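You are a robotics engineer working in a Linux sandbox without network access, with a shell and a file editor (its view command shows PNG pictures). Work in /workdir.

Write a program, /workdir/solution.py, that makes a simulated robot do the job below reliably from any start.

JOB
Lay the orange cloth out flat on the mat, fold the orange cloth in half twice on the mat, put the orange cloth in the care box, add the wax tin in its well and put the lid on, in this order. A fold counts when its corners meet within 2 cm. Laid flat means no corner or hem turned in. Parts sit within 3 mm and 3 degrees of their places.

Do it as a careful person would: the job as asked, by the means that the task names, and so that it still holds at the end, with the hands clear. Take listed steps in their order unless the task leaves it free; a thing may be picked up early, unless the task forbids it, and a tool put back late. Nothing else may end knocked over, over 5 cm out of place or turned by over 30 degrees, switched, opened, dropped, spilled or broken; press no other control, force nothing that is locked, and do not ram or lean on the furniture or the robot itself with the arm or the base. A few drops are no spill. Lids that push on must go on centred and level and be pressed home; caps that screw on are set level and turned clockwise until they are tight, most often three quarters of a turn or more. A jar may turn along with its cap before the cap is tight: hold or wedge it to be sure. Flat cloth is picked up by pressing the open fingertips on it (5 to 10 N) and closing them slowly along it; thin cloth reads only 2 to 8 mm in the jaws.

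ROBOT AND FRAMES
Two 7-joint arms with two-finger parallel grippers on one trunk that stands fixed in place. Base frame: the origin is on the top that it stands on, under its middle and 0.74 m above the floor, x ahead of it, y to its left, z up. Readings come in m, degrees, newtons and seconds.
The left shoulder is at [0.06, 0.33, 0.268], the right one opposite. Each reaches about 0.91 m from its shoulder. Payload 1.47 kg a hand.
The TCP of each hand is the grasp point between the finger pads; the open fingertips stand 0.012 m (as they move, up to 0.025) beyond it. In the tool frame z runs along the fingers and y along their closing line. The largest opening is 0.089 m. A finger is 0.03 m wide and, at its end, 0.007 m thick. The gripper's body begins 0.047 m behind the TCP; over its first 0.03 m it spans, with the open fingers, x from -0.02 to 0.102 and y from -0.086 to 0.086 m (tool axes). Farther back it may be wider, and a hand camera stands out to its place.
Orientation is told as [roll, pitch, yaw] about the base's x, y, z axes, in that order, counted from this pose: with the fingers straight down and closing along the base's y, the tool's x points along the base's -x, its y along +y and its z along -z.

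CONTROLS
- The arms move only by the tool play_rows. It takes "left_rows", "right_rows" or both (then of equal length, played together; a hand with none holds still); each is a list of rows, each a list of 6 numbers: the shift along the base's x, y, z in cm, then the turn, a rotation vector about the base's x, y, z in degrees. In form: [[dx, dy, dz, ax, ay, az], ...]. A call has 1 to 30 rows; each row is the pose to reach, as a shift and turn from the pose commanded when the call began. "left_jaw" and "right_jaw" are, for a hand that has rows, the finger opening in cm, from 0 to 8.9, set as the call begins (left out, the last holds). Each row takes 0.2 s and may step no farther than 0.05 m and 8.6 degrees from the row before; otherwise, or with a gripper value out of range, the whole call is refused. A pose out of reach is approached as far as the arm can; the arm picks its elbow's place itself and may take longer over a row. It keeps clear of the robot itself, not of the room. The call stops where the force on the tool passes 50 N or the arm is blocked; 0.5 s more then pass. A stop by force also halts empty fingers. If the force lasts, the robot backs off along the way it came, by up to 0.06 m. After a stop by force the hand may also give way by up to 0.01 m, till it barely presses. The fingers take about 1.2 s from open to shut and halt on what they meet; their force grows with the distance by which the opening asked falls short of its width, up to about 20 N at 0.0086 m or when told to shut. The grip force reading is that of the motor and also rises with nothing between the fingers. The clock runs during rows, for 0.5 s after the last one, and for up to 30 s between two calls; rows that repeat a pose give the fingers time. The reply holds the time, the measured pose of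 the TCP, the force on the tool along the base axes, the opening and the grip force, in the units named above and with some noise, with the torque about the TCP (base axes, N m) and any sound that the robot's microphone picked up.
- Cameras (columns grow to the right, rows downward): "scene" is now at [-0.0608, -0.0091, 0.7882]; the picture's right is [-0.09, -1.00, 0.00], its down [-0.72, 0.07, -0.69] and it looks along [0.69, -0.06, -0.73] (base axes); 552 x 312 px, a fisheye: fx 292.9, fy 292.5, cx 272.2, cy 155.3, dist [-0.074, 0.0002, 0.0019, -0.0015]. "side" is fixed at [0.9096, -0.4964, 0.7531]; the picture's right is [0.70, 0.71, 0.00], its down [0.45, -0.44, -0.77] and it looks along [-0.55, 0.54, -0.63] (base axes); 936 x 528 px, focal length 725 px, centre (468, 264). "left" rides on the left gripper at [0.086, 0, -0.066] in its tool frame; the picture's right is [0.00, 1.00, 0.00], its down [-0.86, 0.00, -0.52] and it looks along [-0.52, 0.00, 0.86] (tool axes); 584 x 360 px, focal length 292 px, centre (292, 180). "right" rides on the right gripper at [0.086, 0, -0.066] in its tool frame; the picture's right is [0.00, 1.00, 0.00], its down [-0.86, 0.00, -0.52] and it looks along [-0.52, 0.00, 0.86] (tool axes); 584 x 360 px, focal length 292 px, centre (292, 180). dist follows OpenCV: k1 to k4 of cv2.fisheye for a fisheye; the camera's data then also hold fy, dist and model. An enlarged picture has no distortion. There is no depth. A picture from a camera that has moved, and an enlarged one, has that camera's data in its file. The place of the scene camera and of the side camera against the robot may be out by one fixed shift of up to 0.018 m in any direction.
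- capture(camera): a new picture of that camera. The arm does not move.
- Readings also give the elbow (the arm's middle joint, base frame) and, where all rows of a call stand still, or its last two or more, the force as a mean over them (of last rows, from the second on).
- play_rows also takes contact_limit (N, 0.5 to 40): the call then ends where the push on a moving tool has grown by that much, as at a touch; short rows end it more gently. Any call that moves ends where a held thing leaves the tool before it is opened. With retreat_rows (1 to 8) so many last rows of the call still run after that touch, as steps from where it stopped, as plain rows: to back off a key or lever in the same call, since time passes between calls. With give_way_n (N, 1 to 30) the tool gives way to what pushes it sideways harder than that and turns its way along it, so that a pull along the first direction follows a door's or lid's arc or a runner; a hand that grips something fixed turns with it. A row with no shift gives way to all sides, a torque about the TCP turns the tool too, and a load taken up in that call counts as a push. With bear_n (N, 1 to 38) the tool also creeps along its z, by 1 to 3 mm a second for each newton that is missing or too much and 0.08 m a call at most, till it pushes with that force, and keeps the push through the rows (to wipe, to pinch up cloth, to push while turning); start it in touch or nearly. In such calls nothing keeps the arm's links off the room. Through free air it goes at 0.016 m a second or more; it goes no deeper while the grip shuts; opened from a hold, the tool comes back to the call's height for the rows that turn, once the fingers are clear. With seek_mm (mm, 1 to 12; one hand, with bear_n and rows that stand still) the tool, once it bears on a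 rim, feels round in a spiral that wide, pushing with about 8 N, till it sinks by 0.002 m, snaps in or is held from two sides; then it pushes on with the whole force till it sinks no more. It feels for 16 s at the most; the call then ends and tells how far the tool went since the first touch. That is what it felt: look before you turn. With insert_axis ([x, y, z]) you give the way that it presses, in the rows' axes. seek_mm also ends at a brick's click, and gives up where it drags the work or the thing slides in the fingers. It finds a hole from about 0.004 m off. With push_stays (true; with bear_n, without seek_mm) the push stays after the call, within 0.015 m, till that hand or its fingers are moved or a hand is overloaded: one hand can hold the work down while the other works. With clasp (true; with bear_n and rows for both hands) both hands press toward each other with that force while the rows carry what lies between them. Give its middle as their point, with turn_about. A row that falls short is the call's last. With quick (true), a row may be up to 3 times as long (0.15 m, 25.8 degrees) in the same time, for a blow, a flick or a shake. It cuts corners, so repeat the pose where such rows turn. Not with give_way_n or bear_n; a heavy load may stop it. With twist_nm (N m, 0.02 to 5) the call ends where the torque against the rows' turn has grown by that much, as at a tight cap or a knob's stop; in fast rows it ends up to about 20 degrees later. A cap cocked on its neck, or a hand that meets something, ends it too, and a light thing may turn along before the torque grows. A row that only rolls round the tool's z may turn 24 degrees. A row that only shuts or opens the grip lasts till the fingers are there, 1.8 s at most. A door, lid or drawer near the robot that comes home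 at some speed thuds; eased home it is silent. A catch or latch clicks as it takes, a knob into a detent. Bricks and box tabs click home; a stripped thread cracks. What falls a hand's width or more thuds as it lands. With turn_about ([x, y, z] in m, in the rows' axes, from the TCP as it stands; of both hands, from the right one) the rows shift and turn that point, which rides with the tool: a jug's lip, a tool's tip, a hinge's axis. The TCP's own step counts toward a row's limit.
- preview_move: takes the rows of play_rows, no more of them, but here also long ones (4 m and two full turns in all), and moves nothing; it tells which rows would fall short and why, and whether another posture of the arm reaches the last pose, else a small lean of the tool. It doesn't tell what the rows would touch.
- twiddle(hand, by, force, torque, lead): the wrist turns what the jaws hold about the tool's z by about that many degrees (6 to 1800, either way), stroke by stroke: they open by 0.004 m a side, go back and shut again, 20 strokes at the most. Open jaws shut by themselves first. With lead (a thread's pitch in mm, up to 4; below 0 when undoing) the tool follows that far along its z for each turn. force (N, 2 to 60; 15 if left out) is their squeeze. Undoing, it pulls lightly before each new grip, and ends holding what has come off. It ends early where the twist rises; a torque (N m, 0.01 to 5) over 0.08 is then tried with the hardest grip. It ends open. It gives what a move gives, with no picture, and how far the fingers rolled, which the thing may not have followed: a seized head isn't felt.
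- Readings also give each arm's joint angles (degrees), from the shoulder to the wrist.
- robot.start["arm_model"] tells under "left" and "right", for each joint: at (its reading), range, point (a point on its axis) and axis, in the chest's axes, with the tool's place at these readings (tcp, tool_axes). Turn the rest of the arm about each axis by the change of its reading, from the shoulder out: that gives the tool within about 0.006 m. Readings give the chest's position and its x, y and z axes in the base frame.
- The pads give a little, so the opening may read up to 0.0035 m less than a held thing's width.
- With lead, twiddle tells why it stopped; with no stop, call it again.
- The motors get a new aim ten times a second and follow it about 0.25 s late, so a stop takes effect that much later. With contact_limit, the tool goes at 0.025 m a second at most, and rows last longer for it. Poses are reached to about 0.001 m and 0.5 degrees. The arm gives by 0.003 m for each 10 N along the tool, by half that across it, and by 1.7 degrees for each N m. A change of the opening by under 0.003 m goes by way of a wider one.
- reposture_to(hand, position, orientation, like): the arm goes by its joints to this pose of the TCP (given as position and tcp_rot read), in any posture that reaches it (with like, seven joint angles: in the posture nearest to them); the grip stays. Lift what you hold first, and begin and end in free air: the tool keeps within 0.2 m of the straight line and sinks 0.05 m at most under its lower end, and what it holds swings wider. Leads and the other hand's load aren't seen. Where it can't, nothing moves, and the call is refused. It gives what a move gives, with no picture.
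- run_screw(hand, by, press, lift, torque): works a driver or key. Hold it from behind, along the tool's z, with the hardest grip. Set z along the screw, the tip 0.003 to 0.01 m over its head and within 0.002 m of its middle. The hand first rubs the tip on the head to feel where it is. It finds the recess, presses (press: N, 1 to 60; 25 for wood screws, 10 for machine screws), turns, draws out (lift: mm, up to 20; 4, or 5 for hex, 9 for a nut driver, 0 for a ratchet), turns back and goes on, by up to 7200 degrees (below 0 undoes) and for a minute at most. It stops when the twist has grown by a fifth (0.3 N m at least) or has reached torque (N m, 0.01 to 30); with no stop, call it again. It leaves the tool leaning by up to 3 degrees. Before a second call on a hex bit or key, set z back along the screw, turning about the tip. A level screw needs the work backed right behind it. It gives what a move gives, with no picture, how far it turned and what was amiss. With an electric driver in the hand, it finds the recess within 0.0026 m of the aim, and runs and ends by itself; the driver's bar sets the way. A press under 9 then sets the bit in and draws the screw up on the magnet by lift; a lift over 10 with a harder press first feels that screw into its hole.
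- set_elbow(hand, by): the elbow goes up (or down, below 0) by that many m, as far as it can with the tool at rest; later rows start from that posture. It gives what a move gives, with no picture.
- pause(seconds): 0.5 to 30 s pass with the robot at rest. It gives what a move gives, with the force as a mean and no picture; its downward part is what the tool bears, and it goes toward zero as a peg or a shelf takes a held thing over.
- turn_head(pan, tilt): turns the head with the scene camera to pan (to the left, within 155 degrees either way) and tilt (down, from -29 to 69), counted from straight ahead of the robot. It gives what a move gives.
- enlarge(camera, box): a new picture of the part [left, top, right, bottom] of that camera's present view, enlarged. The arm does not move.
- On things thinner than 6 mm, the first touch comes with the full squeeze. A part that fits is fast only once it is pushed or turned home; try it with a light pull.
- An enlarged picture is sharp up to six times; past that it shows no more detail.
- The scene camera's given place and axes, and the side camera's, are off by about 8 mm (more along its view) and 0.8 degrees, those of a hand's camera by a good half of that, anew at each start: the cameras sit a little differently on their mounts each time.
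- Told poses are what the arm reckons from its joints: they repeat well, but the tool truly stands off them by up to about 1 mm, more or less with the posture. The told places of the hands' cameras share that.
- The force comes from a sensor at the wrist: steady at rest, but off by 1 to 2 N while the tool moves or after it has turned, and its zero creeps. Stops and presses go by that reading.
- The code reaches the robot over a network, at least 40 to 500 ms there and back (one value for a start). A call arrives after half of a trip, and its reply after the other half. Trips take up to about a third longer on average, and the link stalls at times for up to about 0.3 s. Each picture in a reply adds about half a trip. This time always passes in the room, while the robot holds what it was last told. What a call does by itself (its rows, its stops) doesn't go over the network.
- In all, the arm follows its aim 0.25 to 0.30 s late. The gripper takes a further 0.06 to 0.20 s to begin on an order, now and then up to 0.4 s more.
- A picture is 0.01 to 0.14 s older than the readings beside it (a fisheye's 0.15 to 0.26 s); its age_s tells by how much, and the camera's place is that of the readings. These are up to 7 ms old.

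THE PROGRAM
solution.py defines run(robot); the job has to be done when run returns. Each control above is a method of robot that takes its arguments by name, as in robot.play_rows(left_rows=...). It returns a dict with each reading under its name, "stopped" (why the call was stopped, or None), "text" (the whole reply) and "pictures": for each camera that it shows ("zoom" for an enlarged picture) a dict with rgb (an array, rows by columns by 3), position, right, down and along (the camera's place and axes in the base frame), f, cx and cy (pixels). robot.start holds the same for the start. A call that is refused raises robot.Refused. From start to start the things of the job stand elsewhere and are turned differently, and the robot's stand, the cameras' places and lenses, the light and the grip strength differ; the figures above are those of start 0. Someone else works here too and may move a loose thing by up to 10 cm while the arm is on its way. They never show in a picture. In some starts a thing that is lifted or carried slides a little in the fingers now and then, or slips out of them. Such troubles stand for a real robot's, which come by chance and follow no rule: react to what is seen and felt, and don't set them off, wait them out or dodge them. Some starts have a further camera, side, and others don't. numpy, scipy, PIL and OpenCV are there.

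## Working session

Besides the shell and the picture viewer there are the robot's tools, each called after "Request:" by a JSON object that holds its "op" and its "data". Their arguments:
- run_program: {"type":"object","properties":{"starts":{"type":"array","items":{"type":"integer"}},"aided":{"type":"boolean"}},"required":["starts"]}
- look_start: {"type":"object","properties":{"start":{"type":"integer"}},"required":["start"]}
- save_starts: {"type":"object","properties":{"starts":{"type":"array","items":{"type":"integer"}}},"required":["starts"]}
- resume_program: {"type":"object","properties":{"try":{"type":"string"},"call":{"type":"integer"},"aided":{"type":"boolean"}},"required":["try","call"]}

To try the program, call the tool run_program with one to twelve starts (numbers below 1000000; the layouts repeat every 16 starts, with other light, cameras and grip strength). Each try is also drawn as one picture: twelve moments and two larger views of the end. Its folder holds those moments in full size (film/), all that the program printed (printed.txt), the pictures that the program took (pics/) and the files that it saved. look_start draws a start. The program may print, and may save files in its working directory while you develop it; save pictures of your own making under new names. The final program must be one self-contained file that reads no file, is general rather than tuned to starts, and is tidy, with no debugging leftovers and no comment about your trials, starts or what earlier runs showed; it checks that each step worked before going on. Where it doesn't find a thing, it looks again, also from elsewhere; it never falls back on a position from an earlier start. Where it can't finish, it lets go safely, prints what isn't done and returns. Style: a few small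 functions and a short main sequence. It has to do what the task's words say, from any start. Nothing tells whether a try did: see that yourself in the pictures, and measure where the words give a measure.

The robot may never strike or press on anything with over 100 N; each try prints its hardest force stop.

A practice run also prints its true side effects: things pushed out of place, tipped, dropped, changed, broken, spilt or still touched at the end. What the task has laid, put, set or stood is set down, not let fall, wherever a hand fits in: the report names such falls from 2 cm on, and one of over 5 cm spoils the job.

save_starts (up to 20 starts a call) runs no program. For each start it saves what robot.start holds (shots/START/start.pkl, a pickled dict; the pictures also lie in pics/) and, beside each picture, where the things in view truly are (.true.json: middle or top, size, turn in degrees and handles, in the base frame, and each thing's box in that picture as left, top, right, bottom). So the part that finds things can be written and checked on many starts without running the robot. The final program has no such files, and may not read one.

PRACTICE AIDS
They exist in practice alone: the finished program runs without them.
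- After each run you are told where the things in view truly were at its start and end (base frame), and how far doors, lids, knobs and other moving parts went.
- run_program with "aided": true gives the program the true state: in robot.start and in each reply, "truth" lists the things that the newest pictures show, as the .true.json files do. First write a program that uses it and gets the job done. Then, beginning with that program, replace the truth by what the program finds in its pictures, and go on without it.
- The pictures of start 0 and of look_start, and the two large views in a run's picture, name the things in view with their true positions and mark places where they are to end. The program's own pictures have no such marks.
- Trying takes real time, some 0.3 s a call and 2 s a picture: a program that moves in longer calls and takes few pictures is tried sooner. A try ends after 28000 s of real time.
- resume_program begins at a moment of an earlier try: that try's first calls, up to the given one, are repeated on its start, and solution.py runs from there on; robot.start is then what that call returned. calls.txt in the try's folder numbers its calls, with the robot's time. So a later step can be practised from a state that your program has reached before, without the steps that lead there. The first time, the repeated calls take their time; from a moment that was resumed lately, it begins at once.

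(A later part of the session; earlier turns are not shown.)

View /workdir/tmp/m.png

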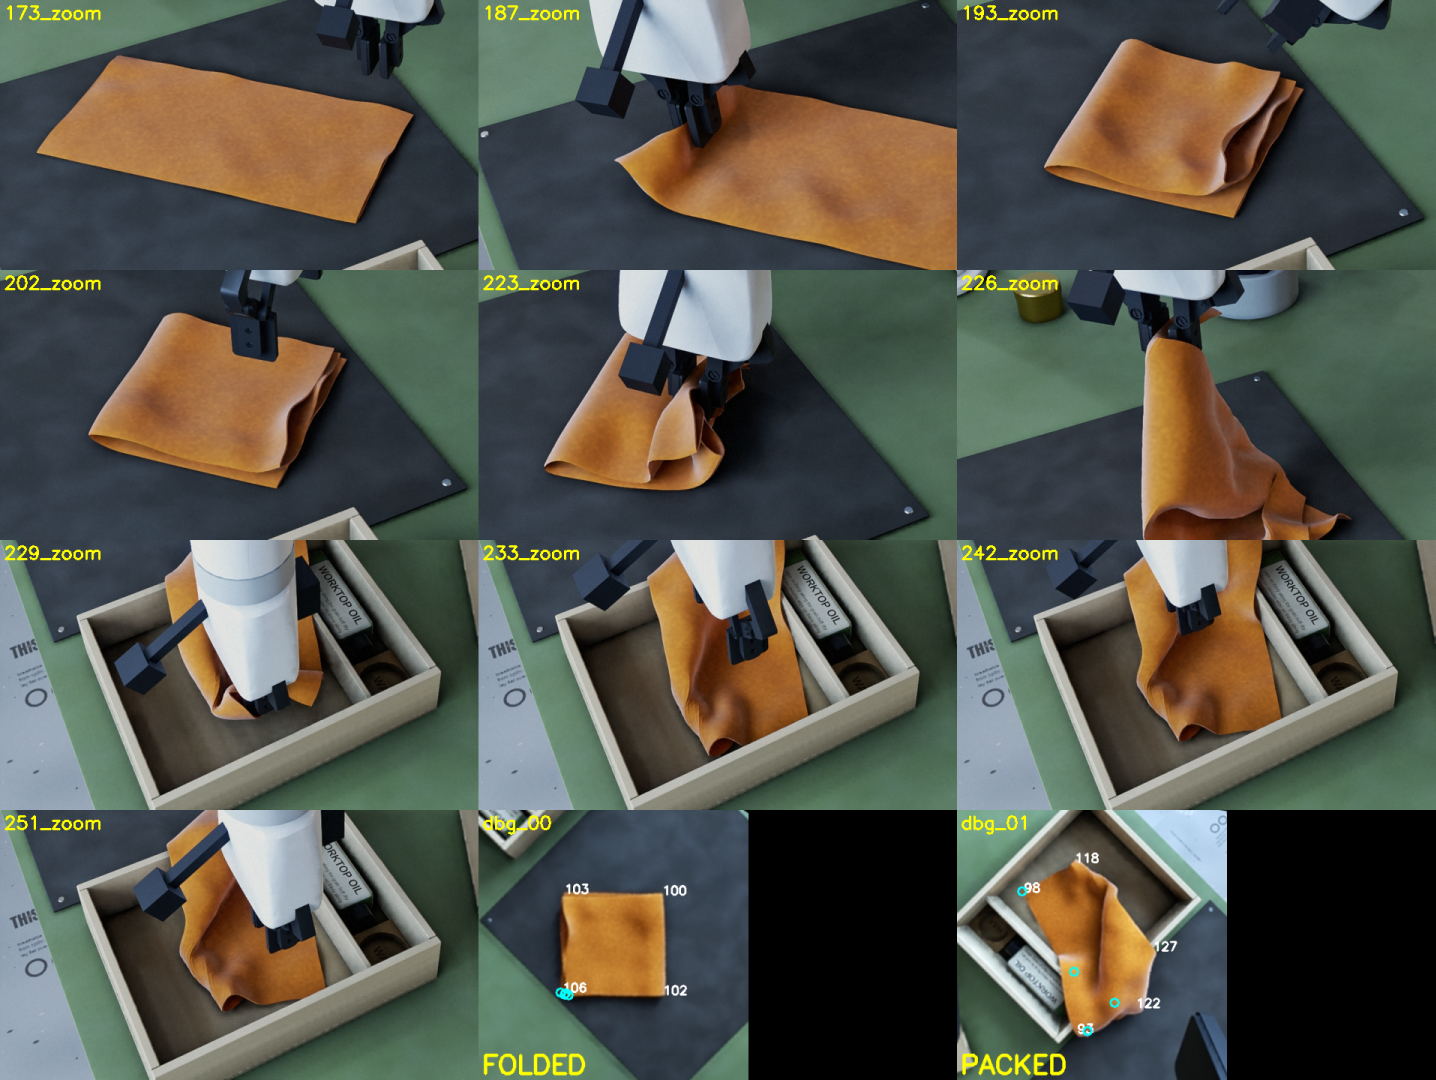

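```bash
cd /workdir; for s in 0 2 8 4 5 10 9 12; do echo "=== $s"; sed -n '/DONE stow_cloth\|FAILED stow_cloth/,$p' runs/053_start$s/log.txt | grep -v "^ *File\|^    [a-z~^]\|^$" | cut -c1-200 | sed "s/'size': [^]]*], //; s/  */ /g" | head -${N:-24}; done; grep '^mat' runs/053_start{4,8}/log.txt | cut -c150-
```

```text
=== 0
DONE stow_cloth 435.0
 sight care box 0.86 [ 0.6623 0.2666 45. ]
 found care box [ 0.0002 -0.0007 0.1118]
 sight wax tin 0.93 [ 0.0575 -0.0725 0. ]
 found wax tin [ 0.0027 0.0008 -86.6274]
 tin plan right (np.float64(90.28552493684082), array([ 0., -0., 0.])) False
 sight wax tin 0.93 [ 0.0612 -0.0737 0. ]
 last look [0.0001 0.0017] [0.0028 0.0025 3.7188]
 took [ 0.0587 -0.0744 0.0162] F[-0.1, 0.1, -0.2] o=0.0453 t 454.7 # 224
 true {'centre': [0.059, -0.077, 0.016], 'yaw': 24.0, 'tilt': 0, 'foot_top_z': [0.0, 0.032]} 
 carried [0.3626 0.0173 0.0307] F[-0.5, 0.4, -1.0] o=0.0453 t 458.0 # 226
 true {'centre': [0.362, 0.016, 0.031], 'yaw': -17.0, 'tilt': 0, 'foot_top_z': [0.015, 0.047]} 
 STOP #229 460.2 stopped in row 3 (right hand): the force on the tool changed by as much as was asked; the commanded pose now lies on the row's lin
 sight wax tin 0.90 [0.3611 0.0157 0. ]
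 found wax tin [ 0.0029 0.0007 -49.1197]
 tin plan right (np.float64(48.67687908226917), array([ 0., -0., 0.])) False
 sight wax tin 0.88 [0.3664 0.0181 0. ]
 last look [-0.0011 -0.0016] [ 0.0018 -0.0009 93.0563]
 took [0.363 0.0143 0.0196] F[0.0, -0.1, 0.1] o=0.0453 t 472.9 # 240
 true {'centre': [0.363, 0.014, 0.019], 'yaw': -17.0, 'tilt': 0, 'foot_top_z': [0.003, 0.035]} 
 carried [0.3651 0.0201 0.0339] F[0.2, 0.1, -0.4] o=0.0453 t 476.1 # 242
 true {'centre': [0.364, 0.019, 0.034], 'yaw': -18.0, 'tilt': 0, 'foot_top_z': [0.018, 0.05]} 
 STOP #245 478.4 stopped in row 4 (right hand): the force on the tool changed by as much as was asked; the commanded pose now lies on the row's lin
 sight wax tin 0.89 [0.3661 0.0207 0. ]
=== 2
DONE stow_cloth 443.2
 sight care box 0.84 [ 0.6629 0.2678 45. ]
 found care box [ 0.0008 -0.0001 0.0278]
 sight wax tin 0.73 [0.2425 0.3325 0. ]
 found wax tin [ -0.0004 -0.0003 -104.1663]
 tin plan left (np.float64(-0.08748982408385154), array([ 0.0004, 0.2618, -0. ])) True
 sight wax tin 0.77 [0.2391 0.3322 0. ]
 last look [0.0016 0. ] [ 0.0012 -0.0003 -134.6153]
 took [0.2386 0.3301 0.0221] F[0.1, -0.2, 0.3] o=0.0456 t 457.0 # 225
 true {'centre': [0.237, 0.33, 0.016], 'yaw': 64.0, 'tilt': 0, 'foot_top_z': [0.0, 0.032]} 
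 STOP #227 459.7 stopped in row 10 (left hand): the held thing left the tool; the commanded pose is now the measured one
 carried [0.3643 0.3447 0.0534] F[1.3, 0.1, 1.5] o=0.0000 t 459.7 # 227
 true {'centre': [0.302, 0.339, 0.016], 'yaw': 60.0, 'tilt': 0, 'foot_top_z': [0.0, 0.032]} 
TROUBLE put_tin 459.7 the wax tin did not stay in the hand
 sight care box 0.84 [ 0.6626 0.2677 45. ]
 found care box [ 0.001 -0.0002 -0.0029]
 sight wax tin 0.87 [0.3057 0.3372 0. ]
 sight wax tin 0.87 [0.3025 0.3425 0. ]
 sight wax tin 0.87 [0.3025 0.3425 0. ]
 sight wax tin 0.87 [0.3025 0.3425 0. ]
 sight wax tin 0.86 [0.3025 0.3425 0. ]
 sight wax tin 0.87 [0.3025 0.3425 0. ]
TROUBLE put_tin 508.2 the wax tin was not found
 sight care box 0.85 [ 0.6628 0.2676 45. ]
=== 8
DONE stow_cloth 338.2
 sight care box 0.83 [ 0.6711 0.2571 45. ]
 found care box [-0.0007 -0.0004 0.1365]
 sight wax tin 0.87 [0.2975 0.3475 0. ]
 sight wax tin 0.86 [0.2975 0.3475 0. ]
 sight wax tin 0.85 [0.2975 0.3475 0. ]
 sight wax tin 0.87 [0.2975 0.3475 0. ]
 sight wax tin 0.86 [0.2975 0.3475 0. ]
 sight wax tin 0.87 [0.2975 0.3475 0. ]
TROUBLE put_tin 388.1 the wax tin was not found
 sight care box 0.82 [ 0.6711 0.2574 45. ]
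 found care box [-0.0005 -0.0007 0.1432]
 sight wax tin 0.87 [0.2975 0.3475 0. ]
 sight wax tin 0.85 [0.2975 0.3475 0. ]
 sight wax tin 0.85 [0.2975 0.3475 0. ]
 sight wax tin 0.87 [0.2975 0.3475 0. ]
 sight wax tin 0.86 [0.2975 0.3475 0. ]
 sight wax tin 0.86 [0.2975 0.3475 0. ]
TROUBLE put_tin 440.3 the wax tin was not found
 sight care box 0.83 [ 0.6713 0.2571 45. ]
 found care box [-0.0006 -0.0006 0.1623]
 sight wax tin 0.88 [0.2975 0.3475 0. ]
 sight wax tin 0.88 [0.2975 0.3475 0. ]
 sight wax tin 0.86 [0.2975 0.3475 0. ]
=== 4
FAILED stow_cloth Traceback (most recent call last):
<run_path>.Trouble: the cloth did not come to lie flat
The above exception was the direct cause of the following exception:
Traceback (most recent call last):
<run_path>.Trouble: the cloth did not come to lie flat
 sight care box 0.79 [ 0.3318 0.5068 90. ]
 found care box [ 0.0015 0.0014 -0.0488]
 sight wax tin 0.92 [ 0.1075 -0.0975 0. ]
 sight wax tin 0.92 [ 0.1075 -0.0975 0. ]
 sight wax tin 0.92 [ 0.1075 -0.0975 0. ]
 sight wax tin 0.93 [ 0.1075 -0.0975 0. ]
 sight wax tin 0.91 [ 0.1075 -0.0975 0. ]
 sight wax tin 0.92 [ 0.1075 -0.0975 0. ]
TROUBLE put_tin 684.7 the wax tin was not found
 sight care box 0.78 [ 0.3323 0.5032 90. ]
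 found care box [ 0.0012 0.0013 -0.0663]
 sight wax tin 0.91 [ 0.1075 -0.0975 0. ]
 sight wax tin 0.92 [ 0.1075 -0.0975 0. ]
 sight wax tin 0.93 [ 0.1075 -0.0975 0. ]
 sight wax tin 0.92 [ 0.1075 -0.0975 0. ]
 sight wax tin 0.92 [ 0.1075 -0.0975 0. ]
 sight wax tin 0.92 [ 0.1075 -0.0975 0. ]
TROUBLE put_tin 770.2 the wax tin was not found
=== 5
DONE stow_cloth 340.2
 sight care box 0.88 [ 0.6631 0.2671 45. ]
 found care box [ 0.0011 -0.0008 0.0323]
 sight wax tin 0.89 [ 0.0925 -0.1825 0. ]
 found wax tin [ 0.0027 -0.0044 -117.8054]
 tin plan right (np.float64(76.71242750962537), array([-0.4247, 0.1003, 0. ])) False
 sight wax tin 0.92 [ 0.0962 -0.1749 0. ]
 last look [0.0022 0.0105] [ 0.0049 0.0061 -107.5742]
 took [ 0.0959 -0.1768 0.016 ] F[-0.2, 0.0, 0.1] o=0.0456 t 362.4 # 173
 true {'centre': [0.094, -0.183, 0.016], 'yaw': 107.0, 'tilt': 0, 'foot_top_z': [0.0, 0.032]} 
 STOP #175 365.5 stopped in row 11 (right hand): the held thing left the tool; the commanded pose is now the measured one
 carried [ 0.2849 -0.0427 0.029 ] F[0.8, -0.5, 0.5] o=0.0000 t 365.5 # 175
 true {'centre': [0.18, -0.119, 0.016], 'yaw': 106.0, 'tilt': 0, 'foot_top_z': [0.0, 0.032]} 
TROUBLE put_tin 365.5 the wax tin did not stay in the hand
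 sight care box 0.87 [ 0.6629 0.267 45. ]
 found care box [ 0.0013 -0.0009 0.0172]
 sight wax tin 0.87 [ 0.1834 -0.1194 0. ]
 sight wax tin 0.95 [ 0.1814 -0.1213 0. ]
 found wax tin [ -0.0004 -0.0053 -55.0354]
 tin plan right (np.float64(59.82755777556007), array([-0.0754, 0.0439, 0. ])) False
 sight wax tin 0.94 [ 0.1871 -0.1168 0. ]
 last look [0.0056 0.0074] [ 0.0052 0.0021 -94.8995]
 took [ 0.1849 -0.1167 0.0156] F[0.0, 0.2, 0.3] o=0.0440 t 396.0 # 194
 true {'centre': [0.183, -0.121, 0.016], 'yaw': 105.0, 'tilt': 0, 'foot_top_z': [0.0, 0.032]} 
=== 10
DONE stow_cloth 483.5
 sight care box 0.79 [ 0.3308 0.5024 90. ]
 found care box [0.0002 0.0004 0.188 ]
 sight wax tin 0.76 [ 0.1425 -0.1525 0. ]
 found wax tin [ 0.0017 0.003 69.3437]
 tin plan right (np.float64(65.35999639818223), array([-0.238 , 0.1091, 0. ])) False
 sight wax tin 0.66 [ 0.1382 -0.1565 0. ]
 last look [-0.002 -0.0028] [ -0.0002 0.0002 -15.4906]
 took [ 0.1386 -0.1563 0.0148] F[0.0, -0.1, -0.1] o=0.0000 t 504.8 # 223
 true {'centre': [0.202, -0.107, 0.016], 'yaw': -62.0, 'tilt': 0, 'foot_top_z': [0.0, 0.032]} 
TROUBLE put_tin 504.8 the wax tin was not caught
 sight care box 0.79 [ 0.331 0.5022 90. ]
 found care box [0.0002 0.0004 0.2206]
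 sight wax tin 0.91 [ 0.2012 -0.1043 0. ]
 sight wax tin 0.93 [ 0.2025 -0.1075 0. ]
 found wax tin [ -0.0008 -0.0027 112.7339]
 tin plan right (np.float64(57.351217221972576), array([ 0., -0., 0.])) False
 sight wax tin 0.91 [ 0.2036 -0.1072 0. ]
 last look [0.0016 0.0032] [ 0.0007 0.0005 137.7947]
 took [ 0.2026 -0.1063 0.0161] F[0.1, 0.0, 0.1] o=0.0451 t 558.2 # 254
 true {'centre': [0.202, -0.107, 0.016], 'yaw': -62.0, 'tilt': 0, 'foot_top_z': [0.0, 0.032]} 
 carried [0.2659 0.1216 0.0306] F[0.0, 0.0, -0.6] o=0.0451 t 561.9 # 256
 true {'centre': [0.265, 0.121, 0.02], 'yaw': -49.0, 'tilt': 0, 'foot_top_z': [0.004, 0.036]} 
 STOP #259 564.5 stopped in row 2 (right hand): the force on the tool changed by as much as was asked; the commanded pose now lies on the row's lin
=== 9
DONE stow_cloth 439.5
 sight care box 0.83 [ 0.3319 0.5016 90. ]
 found care box [ 0.0008 -0.0002 -0.0298]
 sight wax tin 0.90 [ 0.1575 -0.1125 0. ]
 found wax tin [ -0.0002 -0.0126 111.4438]
 tin plan right (np.float64(66.20237182609742), array([-0.0798, 0.0352, 0. ])) False
 sight wax tin 0.93 [ 0.1552 -0.1072 0. ]
 last look [0.0028 0.0096] [ 0.0026 -0.0031 79.2823]
 took [ 0.156 -0.1095 0.0159] F[-0.2, 0.1, 0.8] o=0.0452 t 459.0 # 221
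 true {'centre': [0.156, -0.109, 0.016], 'yaw': -87.0, 'tilt': 0, 'foot_top_z': [0.0, 0.032]} 
 carried [0.2625 0.1147 0.031 ] F[-0.3, 0.4, 0.1] o=0.0452 t 462.4 # 223
 true {'centre': [0.263, 0.116, 0.031], 'yaw': -88.0, 'tilt': 0, 'foot_top_z': [0.015, 0.047]} 
 STOP #226 464.6 stopped in row 3 (right hand): the force on the tool changed by as much as was asked; the commanded pose now lies on the row's lin
 sight wax tin 0.90 [0.2627 0.1177 0. ]
 found wax tin [ -0.0013 0.0007 127.4327]
 tin plan left (np.float64(-46.60955875434492), array([ 0.1268, 0.1199, -0. ])) True
 sight wax tin 0.80 [0.2631 0.1152 0. ]
 last look [0.0001 0.0003] [-0.0012 0.0011 89.2324]
 STOP #238 483.1 stopped in row 4 (left hand): the force on the tool changed by as much as was asked; the commanded pose now lies on the row's line
 took [0.2619 0.1173 0.0372] F[-0.4, 0.9, 2.2] o=0.0760 t 483.1 # 238
 true {'centre': [0.314, 0.14, 0.019], 'yaw': -82.0, 'tilt': 0, 'foot_top_z': [0.003, 0.035]} 
TROUBLE put_tin 483.1 the wax tin was not caught
 sight care box 0.84 [ 0.3316 0.5016 90. ]
 found care box [ 0.002 -0.002 -0.1797]
=== 12
DONE stow_cloth 674.0
 sight care box 0.81 [ 0.406 0.4621 90. ]
 sight care box 0.79 [ 0.3496 0.422 180. ]
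 sight care box 0.82 [ 0.3268 0.4518 90. ]
 found care box [0. 0.0003 0.0019]
 sight wax tin 0.92 [ 0.1175 -0.1375 0. ]
 sight wax tin 0.93 [ 0.1175 -0.1325 0. ]
 found wax tin [ -0.0017 -0.0033 -31.7997]
 tin plan right (np.float64(73.43032758872596), array([-0.1673, 0.0498, 0. ])) False
 sight wax tin 0.94 [ 0.1198 -0.1348 0. ]
 last look [0.0012 0.0025] [ -0.0005 -0.0008 -63.3654]
 took [ 0.1185 -0.1347 0.0162] F[0.0, 0.1, 0.2] o=0.0449 t 727.7 # 338
 true {'centre': [0.119, -0.134, 0.016], 'yaw': 64.0, 'tilt': 0, 'foot_top_z': [0.0, 0.032]} 
 carried [0.2605 0.0743 0.0308] F[-0.1, 0.1, -0.3] o=0.0449 t 731.1 # 340
 true {'centre': [0.261, 0.075, 0.031], 'yaw': 55.0, 'tilt': 0, 'foot_top_z': [0.015, 0.047]} 
 STOP #343 733.6 stopped in row 3 (right hand): the force on the tool changed by as much as was asked; the commanded pose now lies on the row's lin
 sight wax tin 0.96 [0.2601 0.0735 0. ]
 found wax tin [ -0.0002 0.0003 -23.8308]
 tin plan left (np.float64(-51.727909280373716), array([ 0.2055, 0.1622, -0. ])) True
 sight wax tin 0.82 [0.2642 0.0717 0. ]
 last look [-0.0009 0.0008] [ -0.0011 0.0011 -114.4565]
 took [0.2605 0.0745 0.0253] F[0.1, 0.4, 0.8] o=0.0441 t 757.4 # 357
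 true {'centre': [0.261, 0.074, 0.019], 'yaw': 54.0, 'tilt': 1, 'foot_top_z': [0.003, 0.036]} 
 carried [0.2319 0.5134 0.0972] F[0.0, 0.3, -0.4] o=0.0441 t 762.7 # 359
8602547, -0.0005626525239616268, -0.0019782972540258754, 0.0010705258925014986] [-0.3336523771286011, -0.22571596503257751] box [0.33000000000000007, 0.5100000000000001, 90.0] lid [-0.009999999999999953, 0.545, 15.0] tin [0.11000000000000004, -0.09999999999999992, 0.0]
66344196, -0.005429648763573429, 0.004307699661786092, -0.0026950881035712393] [-0.2538035213947296, -0.22645236551761627] box [0.65, 0.2600000000000001, 42.0] lid [0.4650000000000001, 0.555, 162.0] tin [0.29500000000000004, 0.3500000000000001, 0.0]
```

```bash
cd /workdir && ls && wc -l fin/* && cat mkd.sh && cat src/q.py && cat fin/a_head.py fin/g_main.py
```

```text
__pycache__
corners.py
dbg.py
fin
mk.sh
mkd.sh
mkh.sh
mkres.py
mont.py
old
pics
runs
shots
show.sh
solution.py
src
start0
tmp
tools.py
tr.py
undef.py
   71 fin/a_head.py
  216 fin/b_vision.py
  197 fin/c_motion.py
   79 fin/d_find.py
  344 fin/e_cloth.py
  126 fin/e_fold.py
  189 fin/f_parts.py
   50 fin/g_main.py
   77 fin/z_debug.py
 1349 total
./mk.sh fin/a_head.py fin/b_vision.py fin/c_motion.py fin/d_find.py fin/e_cloth.py fin/e_fold.py fin/f_parts.py fin/g_main.py fin/z_debug.py src/q.py "$@"
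MOVES=16
Q=dict(t=266,fold=1,pack=1,rise=.008,lead=1.4,end=.1,stop=.025,aside=.012,stroke=.008,pside=.015,pin=.06,roll=3,pre=.009,pend=.04,pz=.03,pats=(([0,.02],.02),([.045,.035],.003)))
"""Lay the cloth flat, fold it twice, pack it and the wax tin into the care box, put the lid on."""
from collections import namedtuple
from contextlib import suppress
from itertools import chain, permutations, product

import cv2
import numpy as np
from scipy.ndimage import gaussian_filter1d, minimum_filter1d
from scipy.optimize import least_squares
from scipy.spatial.transform import Rotation

HANDS = ('left', 'right')
SHOULDER = {'left': np.array([.06, .33]), 'right': np.array([.06, -.33])}
SHOULDER_Z = .268
FINGERS_DOWN = np.diag([-1., 1., -1.])
CAMERA_IN_TOOL = np.array([.086, 0., -.066])
UP, LEVEL = np.array([0., 0., 1.]), np.eye(3)


class Trouble(Exception):
    """A step that could not be done."""


# ---------------------------------------------------------------- geometry

def wrap(degrees):
    return (degrees + 180) % 360 - 180


def way(degrees):
    """Unit vector in the table's plane."""
    return np.array([np.cos(np.radians(degrees)), np.sin(np.radians(degrees))])


def heading(v):
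    return np.degrees(np.arctan2(v[1], v[0]))


def norm(v):
    return np.linalg.norm(v, axis=-1)


def unit(v):
    return v / norm(v)[..., None]


def cross(a, b):
    return a[..., 0] * b[..., 1] - a[..., 1] * b[..., 0]


def at(xy, z):
    """Points of the table's plane, raised to a height."""
    xy = np.asarray(xy, float)[..., :2]
    return np.concatenate([xy, np.broadcast_to(z, xy.shape[:-1])[..., None]], -1)


def turn(rotvec):
    return Rotation.from_rotvec(rotvec).as_matrix()


def leaning(degrees, toward):
    """The turn that swings hanging fingers toward a heading."""
    return turn(np.radians(degrees) * at(way(toward - 90), 0))


def hand_down(facing, lean=0, toward=None):
    """Tool axes with the fingers down and the camera's side facing a heading."""
    upright = turn(np.radians(facing + 180) * UP) @ FINGERS_DOWN
    return leaning(lean, facing if toward is None else toward) @ upright


# ---------------------------------------------------------------- the job

def make_safe(rig):
    """Sets down whatever the hands hold, lets go and takes them out of the way."""
    with suppress(Trouble, rig.robot.Refused):
        for hand in HANDS:
            if rig.opening(hand) > .001 and rig.state[hand + '_gripper_force'] > 4:
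                rig.shift([hand], min(0, .02 - rig.tip(hand)[2]) * UP, step=.02, contact_limit=4)
                rig.hold([hand], 3, jaw=min(rig.opening(hand) + .025, WIDE))
        rig.move({hand: [(at(rig.position(hand), max(rig.position(hand)[2], .2)), rig.axes(hand))] for hand in HANDS})
        rig.travel(PARKED, WIDE)


def persist(rig, tries, step, *things):
    """Does a step, and begins it afresh as often as allowed when it goes wrong."""
    for left in reversed(range(tries)):
        try:
            return step(rig, *things)
        except (Trouble, rig.robot.Refused) as trouble:
            log('TROUBLE', step.__name__, rig.state['clock'], trouble) #D
            make_safe(rig)
            if not left:
                raise Trouble(str(trouble)) from trouble


def stow_cloth(rig, mat, box, near, chance, moves):
    """Lays the cloth flat, folds it twice and packs it."""
    flat = lay_flat(rig, mat, near, chance, moves)
    half = fold_once(rig, flat, mat, folding_spot(mat, box))
    pack(rig, fold_again(rig, half), box)


def run(robot):
    robot = Spy(robot) #D
    rig, (mat, box, lid, tin) = Rig(robot), make_things()
    to_do = ['cloth laid flat, folded and packed', 'wax tin in its well', 'lid on']
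    try:
        near = spot_cloth(persist(rig, 2, survey, mat, [box, lid, tin]))
        log('mat', mat.pose.tolist(), rig.cameras['left'].mount.tolist(), rig.cameras['left'].greens[0].tolist(), 'box', box.pose.tolist(), 'lid', lid.pose.tolist(), 'tin', tin.pose.tolist()) #D
        steps = ((10, stow_cloth, mat, box, near, np.random.default_rng(0), iter(range(MOVES))),
                 (8, put_tin, tin, box, lid, mat), (6, put_lid, lid, box, mat))
        for step in steps:
            try: persist(rig, *step); log('DONE', step[1].__name__, rig.state['clock']) #D
            except Exception as e: import traceback; log('FAILED', step[1].__name__, traceback.format_exc()[-900:]); make_safe(rig) #D
            continue #D
            persist(rig, *step)
            to_do.pop(0)
        make_safe(rig)
    except Trouble as trouble:
        print(f'Stopped, because {trouble}. Not done: {"; ".join(to_do)}.')
```

```bash
cd /workdir && cat fin/e_fold.py fin/f_parts.py
```

```text
# ---------------------------------------------------------------- folding and packing the cloth

BAY, BOX_FLOOR = np.array([0, -.029]), .005
SCOOP = .054


def middles(cloth, line):
    """The middles of the two opposite sides that follow each other along a heading."""
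    corners = cloth.quad()
    halves = (corners + np.roll(corners, 1, 0)) / 2
    ahead = np.argmax((halves - np.roll(halves, 2, 0)) @ way(line))
    return halves[ahead - 2], halves[ahead]


def see_folded(rig, near, long_side):
    """The cloth from above, checked to be a neat rectangle half as wide as when open."""
    cloth = see_cloth(rig, near)
    dbg(rig, cloth, {}, 0, 'FOLDED', .2); gaps(rig, 'FOLD%d' % (1 if long_side > .2 else 2)) #D
    corners = cloth.quad()
    excess = np.sort(norm(corners - np.roll(corners, 1, 0))) - np.repeat([SIDE / 2, long_side], 2)
    if excess.min() < -.014 or excess.max() > .016 or norm(corners[:, None] - cloth.outline).min(1).max() > .02:
        raise Trouble('a fold did not come out neatly')
    return cloth


def folding_spot(mat, box):
    """Where on the mat the half-folded cloth lies well for both hands, away from the box."""
    room = mat.half - .005 - abs(mat.axes()) @ [.08, .15]
    return mat.point(np.clip([-mat.local(box.xy)[0], mat.local([.37, .12])[1]], -room, room))


def fold_once(rig, cloth, mat, spot):
    """Lifts the cloth by its middle line, so that the halves hang together, and lays it down forward."""
    right, left = middles(cloth, mat.yaw)
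    line = heading(left - right)
    places = {'left': left - .016 * way(line), 'right': right + .016 * way(line)}
    if not pinch(rig, {hand: (xy, pitched(hand, xy, line)) for hand, xy in places.items()}):
        raise Trouble('the cloth was not caught for the first fold')
    hold = Hold(rig, HANDS)
    top, spin = spot - [.14, 0], wrap(90 - hold.line)
    hold.go([(hold.middle, .06, 0, LEVEL), (hold.middle, .16, 0, LEVEL), (top, .17, spin, LEVEL)], .03)
    if has_cloth(rig, HANDS):
        hold.tighten(top, .17, spin, hold.span + .02)
        hold.span += .004
    st(rig, 'hang') #D
    hold.lay(spot + [.06, 0], 0, spin, ((.195, .135, -5), (.13, .1, -15), (.06, .05, -25), (0, .016, -30)))
    hold.release(.02, 0, .035)
    return see_folded(rig, spot, SIDE)


def scoop(rig, edge, inward, facing, pin, roll):
    """One finger pins the cloth while the other pushes its edge into an arch, so that every layer is gripped."""
    opening, along = pin + .004, way(inward)
    touch_down(rig, {'left': (edge + (pin - opening / 2) * along, leaning(roll, inward) @ hand_down(facing))}, opening, 7)
    step = (opening - .035) / round((opening - .035) / .006)
    while opening > .036:
        opening -= step
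        slide(rig, ['left'], step / 2 * along, 7, jaw=opening)
    position, axes = rig.pose('left')
    for narrower, up in ((.026, Q['rise']), (.014, .002), (0, 0)):
        position, opening = position + at(Q['lead'] * (opening - narrower) / 2 * along, up), narrower
        if rig.move({'left': [(position, axes)] * 2}, .006, jaw=opening):
            rig.move({'left': [(position, axes)] * 2}, .006, jaw=opening)
    st(rig, 'scooped', ['left']); gaps(rig, 'scooped'); peek(rig, rig.tip('left'), .1) #D
    if not has_cloth(rig, ['left']):
        raise Trouble('the edge of the cloth was not caught')
    return Hold(rig, ['left'], upright=True)


def smooth(rig, xy, toward, facing, opening, length):
    """Strokes the top layer toward its hem, ending at a place."""
    axes, ahead = hand_down(facing), way(toward)
    path = [tip_pose(at(xy - (length + back) * ahead, z), axes, opening) for back, z in ((.035, .08), (.03, .026), (0, .016))]
    rig.travel({'left': path[0]}, opening)
    rig.move({'left': path[1:]}, .02)
    press(rig, ['left'], 4)
    slide(rig, ['left'], length * ahead, 3, 3 + int(length / .008))
    rig.shift(['left'], .08 * UP)


def fold_again(rig, cloth):
    """Carries one end of the half-folded cloth over to the other."""
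    start, goal = middles(cloth, 90)
    toward, middle = heading(goal - start), (start + goal) / 2
    corner = goal - .03 * way(toward) + .055 * way(toward + 90)
    touch_down(rig, {'left': (corner, hand_down(toward - 90))}, .01, 4)
    slide(rig, ['left'], Q['pre'] * way(toward + 12), 4, 4)
    rig.shift(['left'], .06 * UP)
    gaps(rig, 'shifted'); peek(rig, at(middle, 0), .12) #D
    hold = scoop(rig, start, toward, toward - 90, .054, 1.8)
    arc = ((-.085, .035, 0), (-.047, .075, 0), (0, .09, -10), (.042, .075, -20), (Q['end'] - .02, .04, -30), (Q['end'], .02, -35))
    hold.go([(middle + ahead * way(toward) + .02 * max(ahead, 0) * way(toward + 90), z, 0, leaning(roll, toward))
             for ahead, z, roll in arc], .025)
    hold.release(.035, toward, .04)
    gaps(rig, 'released'); peek(rig, at(goal - .07 * way(toward), 0), .1) #D
    smooth(rig, goal - Q['stop'] * way(toward) + Q['aside'] * way(toward + 90), toward, toward, WIDE, Q['stroke'])
    gaps(rig, 'stroked'); peek(rig, at(goal - .07 * way(toward), 0), .1) #D
    return see_folded(rig, (middle + goal) / 2, SIDE / 2)


def pack(rig, cloth, box):
    """Takes the cloth by its hems, so that they stay together, and trails it in over the box's rim."""
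    find(rig, box, .38)
    fold, hems = middles(cloth, 90)
    inward, bay = heading(fold - hems), box.point(BAY)
    hold = scoop(rig, hems + Q['pside'] * way(inward - 90), inward, inward + 90, Q['pin'], Q['roll'])
    spin, end = wrap(box.yaw + 180 - inward), box.point(BAY + [Q['pend'], Q['pside']])
    hold.go([(hold.middle + ahead * way(inward), z, 0, LEVEL) for ahead, z in ((.01, .04), (.04, .1), (.06, .16))], .035)
    st(rig, 'hang', ['left']); gaps(rig, 'hang'); peek(rig, rig.tip('left') - .04 * UP, .1) #D
    hold.lay(end, box.yaw, spin, ((.17, .16, 0), (.118, .12, 0), (.068, .09, 0), (.023, .065, 0), (.003, .04, 0), (0, Q['pz'], 0)))
    if not has_cloth(rig, ['left']):
        raise Trouble('the cloth slipped out')
    gaps(rig, 'down'); peek(rig, at(bay, .03)) #D
    let_go(rig, ['left'], .06)
    gaps(rig, 'laid'); peek(rig, at(bay, .03)) #D
    axes = hand_down(box.yaw - 90)
    for place, pull in Q['pats']:
        rig.move({'left': [tip_pose(at(box.point(BAY + place), z), axes, .02) for z in (.08, .018)]}, .025, jaw=.02)
        press(rig, ['left'], 4)
        slide(rig, ['left'], -pull * way(box.yaw), 3, 5)
        rig.shift(['left'], .07 * UP)
        gaps(rig, 'laid'); peek(rig, at(bay, .03)) #D
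    packed = Cloth(rig.look('left', bay, .4), bay, .015, .2)
    dbg(rig, packed, {}, 0, 'PACKED', .2); gaps(rig, 'PACKED'); log('   bay', abs(box.local(packed.outline) - BAY).max(0)) #D


# ---------------------------------------------------------------- tin and lid

WELL = np.array([.0673, .0963])
TIN_WIDTH, TIN_GRIP, TIN_ROLL = .046, .01, 20
KNOB_TOP, KNOB_WIDTH, PLUG_DEPTH = .039, .03, .006


def in_reach(hand, pose):
    return (.175 < stretch(hand, *pose) < .62
            and abs(wrap(split(pose[1])[0] - bearing(hand, pose[0]))) < 140)


def is_clear(rig, hand, pose):
    """Whether the arm gets down to a pose without meeting the robot itself."""
    rotation = np.degrees(swing(rig.axes(hand), pose[1]))
    rows = [[*100 * (pose[0] + rise * UP - rig.position(hand)), *rotation] for rise in (.12, 0)]
    return 'every row is in reach' in rig.robot.preview_move(**{hand + '_rows': np.round(rows, 2).tolist()})['text']


def grasps(hand, tip, width, pitches):
    """Poses of the tool that close level on an upright round thing, the plainest first."""
    for pitch, twist in product(pitches, (0, -30, 30, -60, 60, -90, 90)):
        pose = tip_pose(tip, hand_down(bearing(hand, tip) + twist, pitch), width)
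        if in_reach(hand, pose):
            yield pose


def pitches(most):
    return sorted(range(-most, most + 1, 5), key=abs)


def holds(rig, hand, width):
    return -.007 < rig.opening(hand) - width < .004


def take(rig, hand, thing, pose, width):
    """Grips the thing at a pose, after a last look at a small one."""
    rig.travel({hand: (pose[0] + .1 * UP, pose[1])}, WIDE)
    if thing.round:
        seen = thing.xy
        if not sight(thing, rig.view(hand), seen) or norm(thing.xy - seen) > .015:
            raise Trouble(f'the {thing.name} has been moved')
        log('   last look', thing.xy - seen, thing.pose - true_pose(rig, thing)) #D
        pose = pose[0] + at(thing.xy - seen, 0), pose[1]
    blocked = (rig.move({hand: [(pose[0] + .035 * UP, pose[1])]}, .03, jaw=width + .03)
               or rig.move({hand: [pose]}, .01, contact_limit=8))
    if not blocked:
        rig.hold([hand], 2, jaw=width + .004)
        rig.hold([hand], 4, jaw=0)
    st(rig, 'took', [hand]); truth(rig, thing) #D
    if blocked or not holds(rig, hand, width):
        raise Trouble(f'the {thing.name} was not caught')


def carry(rig, hand, thing, goal, obstacles):
    """Takes a held thing to above a pose, keeping it as low as the things on the way allow."""
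    level, width, arc = rig.position(hand)[2] + .015, rig.opening(hand), rig.arc(hand, *goal)

    def raised(position, axes):
        need = max(other.top - max(other.distance(position) - norm(thing.half) - .03, 0) / 2 for other in obstacles)
        return at(position, level + max(need, 0)), axes
    stop = rig.move({hand: [raised(*arc(share)) for share in np.linspace(0, 1, 12)]}, .035)
    st(rig, 'carried', [hand]); truth(rig, thing) #D
    if stop or abs(rig.opening(hand) - width) > .004:
        raise Trouble(f'the {thing.name} did not stay in the hand')


def set_down(rig, hand, pose):
    """Lowers a held thing to a pose, the last part by feel; returns how far above that it stopped."""
    rig.move({hand: [(pose[0] + .018 * UP, pose[1])]}, .02)
    rig.move({hand: [pose]}, .004, contact_limit=4)
    return rig.position(hand)[2] - pose[0][2]


def put_on_mat(rig, hand, thing, pose, mat, obstacles):
    """Stands a thing, which was gripped at a pose, on the mat, to be taken afresh."""
    spot = mat.xy + .06 * unit(SHOULDER['right'] - mat.xy)
    spin = turn(np.radians(bearing(hand, spot) - bearing(hand, thing.xy)) * UP)
    goal = at(spot, -.012 * thing.round) + spin @ (pose[0] - at(thing.xy, 0)), spin @ pose[1]
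    carry(rig, hand, thing, goal, obstacles)
    set_down(rig, hand, goal)
    let_go(rig, [hand], .07)
    thing.pose[:2] = spot


def rub_home(rig, home, force):
    """Presses on a part and rubs it round in growing circles until the fingertips are down at a height."""
    for radius in (0, .002, .0035, .006):
        if radius:
            circle = [[*100 * radius * way(side), 0, 0, 0, 0] for side in range(0, 361, 30)]
            rig.command({'left': circle + [STILL]}, bear_n=force)
        press(rig, ['left'], force)
        log('   rub', radius, '%.4f' % (rig.tip('left')[2] - home), rig.force('left')) #D
        if rig.tip('left')[2] < home + .002:
            return rig.tip('left')[2] > home - .003
    return False


def well_pose(box, pitch):
    """The pose that holds the tin in its well, rolled so that the outer finger clears the box's wall."""
    roll = leaning(TIN_ROLL, box.yaw)
    foot = at(box.point(WELL - [.0014, 0]), BOX_FLOOR + .002 + TIN_WIDTH / 2 * np.sin(np.radians(TIN_ROLL)))
    return tip_pose(foot + roll @ UP * (.032 - TIN_GRIP), roll @ hand_down(box.yaw - 90, pitch), TIN_WIDTH)


def fetch_tin(rig, hand, tin, box, lid, mat):
    """Takes the tin to its well, or to the mat if no grip serves for the well; tells whether it is at the well."""
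    raised = min(box.distance(tin.xy), lid.distance(tin.xy)) == 0
    tip = at(tin.xy, tin.top - TIN_GRIP + mat.top * (mat.distance(tin.xy) == 0) + .01 * raised)
    direct = ((pose, well_pose(box, pitch)) for pitch in pitches(25) if in_reach('left', well_pose(box, pitch))
              for pose in grasps(hand, tip, TIN_WIDTH, [pitch]) if hand == 'left' and not raised)
    relayed = ((pose, None) for pose in grasps(hand, tip - .006 * UP, TIN_WIDTH, pitches(45)))
    pose, goal = next((plan for plan in chain(direct, relayed) if is_clear(rig, hand, plan[0])), (None, None))
    if pose is None:
        raise Trouble('the wax tin is out of reach')
    log('   tin plan', hand, split(pose[1]), goal is not None) #D
    take(rig, hand, tin, pose, TIN_WIDTH)
    if goal is None:
        put_on_mat(rig, hand, tin, pose, mat, [box, lid])
        return False
    carry(rig, hand, tin, goal, [box, lid])
    short = set_down(rig, hand, goal)
    st(rig, 'tin down %.4f' % short, ['left']); truth(rig, tin, box); sidezoom(rig, goal[0], .06) #D
    rig.hold([hand], 3, jaw=TIN_WIDTH + .005)
    truth(rig, tin, box) #D
    rig.shift([hand], -.03 * goal[1][:, 2], .07 * UP - .03 * goal[1][:, 2], step=.02)
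    tin.pose[:2] = box.point(WELL)
    return True


def put_tin(rig, tin, box, lid, mat):
    """Stands the tin in its well and presses it home."""
    find(rig, box, .38)
    for _ in range(3):
        hand = 'left' if tin.xy[1] > .02 else 'right'
        find(rig, tin, .3, hand)
        if norm(tin.xy - box.point(WELL)) < .02 or fetch_tin(rig, hand, tin, box, lid, mat):
            break
    top = at(tin.xy, BOX_FLOOR + tin.top)
    axes = leaned('left', top, hand_down(box.yaw - 90))
    rig.travel({'left': tip_pose(top + .06 * UP, axes)}, 0)
    rig.hold(['left'], 2)
    set_down(rig, 'left', tip_pose(top, axes))
    seated = rub_home(rig, top[2], 5)
    rig.shift(['left'], .1 * UP)
    truth(rig, tin, box) #D
    if not seated:
        raise Trouble('the wax tin does not sit in its well')


def read_lid(lid, view):
    """Turns the lid's frame so that its large lettering is at the front, like the box's."""
    x, y = np.meshgrid(np.arange(-.07, .07, .001), np.arange(.055, .1, .001))
    grey = view.rgb.mean(2).astype(np.float32)
    ink = [sample(cv2.blur(grey, (9, 9)) - grey, view.project(at(lid.point(np.dstack([x, side * y])), lid.top))).std()
           for side in (-1, 1)]
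    lid.pose[2] += 180 * (ink[1] > ink[0])


def lid_plans(lid, box, tip):
    """Grips on the knob from which the lid can be turned and set on the box, as (cost, grip, goal)."""
    spin = turn(np.radians(box.yaw - lid.yaw) * UP)
    for pitch, twist in product(pitches(30), range(-135, 136, 15)):
        pose = tip_pose(tip, hand_down(bearing('left', tip) + twist, pitch), KNOB_WIDTH)
        goal = at(box.xy, box.top - PLUG_DEPTH) + spin @ (pose[0] - at(lid.xy, 0)), spin @ pose[1]
        if in_reach('left', pose) and in_reach('left', goal):
            yield abs(pitch) + .05 * max(abs(twist), abs(wrap(split(goal[1])[0] - bearing('left', box.xy)))), pose, goal


def put_lid(rig, lid, box, mat):
    """Sets the lid on the box and presses it home; if it does not go in, it is laid on the mat."""
    find(rig, box, .38)
    read_lid(lid, find(rig, lid, .42))
    tip = at(lid.xy, KNOB_TOP - .02)
    _, pose, goal = min(lid_plans(lid, box, tip), key=lambda plan: plan[0], default=(0, None, None))
    if pose is None:
        raise Trouble('the lid is out of reach')
    log('   lid plan', split(pose[1]), split(goal[1]), lid.pose - true_pose(rig, lid), box.pose - true_pose(rig, box)) #D
    take(rig, 'left', lid, pose, KNOB_WIDTH)
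    carry(rig, 'left', lid, goal, [box])
    short = set_down(rig, 'left', goal)
    st(rig, 'lid down %.4f' % short, ['left']); truth(rig, lid, box); sidezoom(rig, goal[0], .13) #D
    if not rub_home(rig, tip[2] + box.top - PLUG_DEPTH, 6):
        put_on_mat(rig, 'left', lid, pose, mat, [box])
        raise Trouble('the lid did not go on')
    let_go(rig, ['left'], .06)
    truth(rig, lid, box) #D
```

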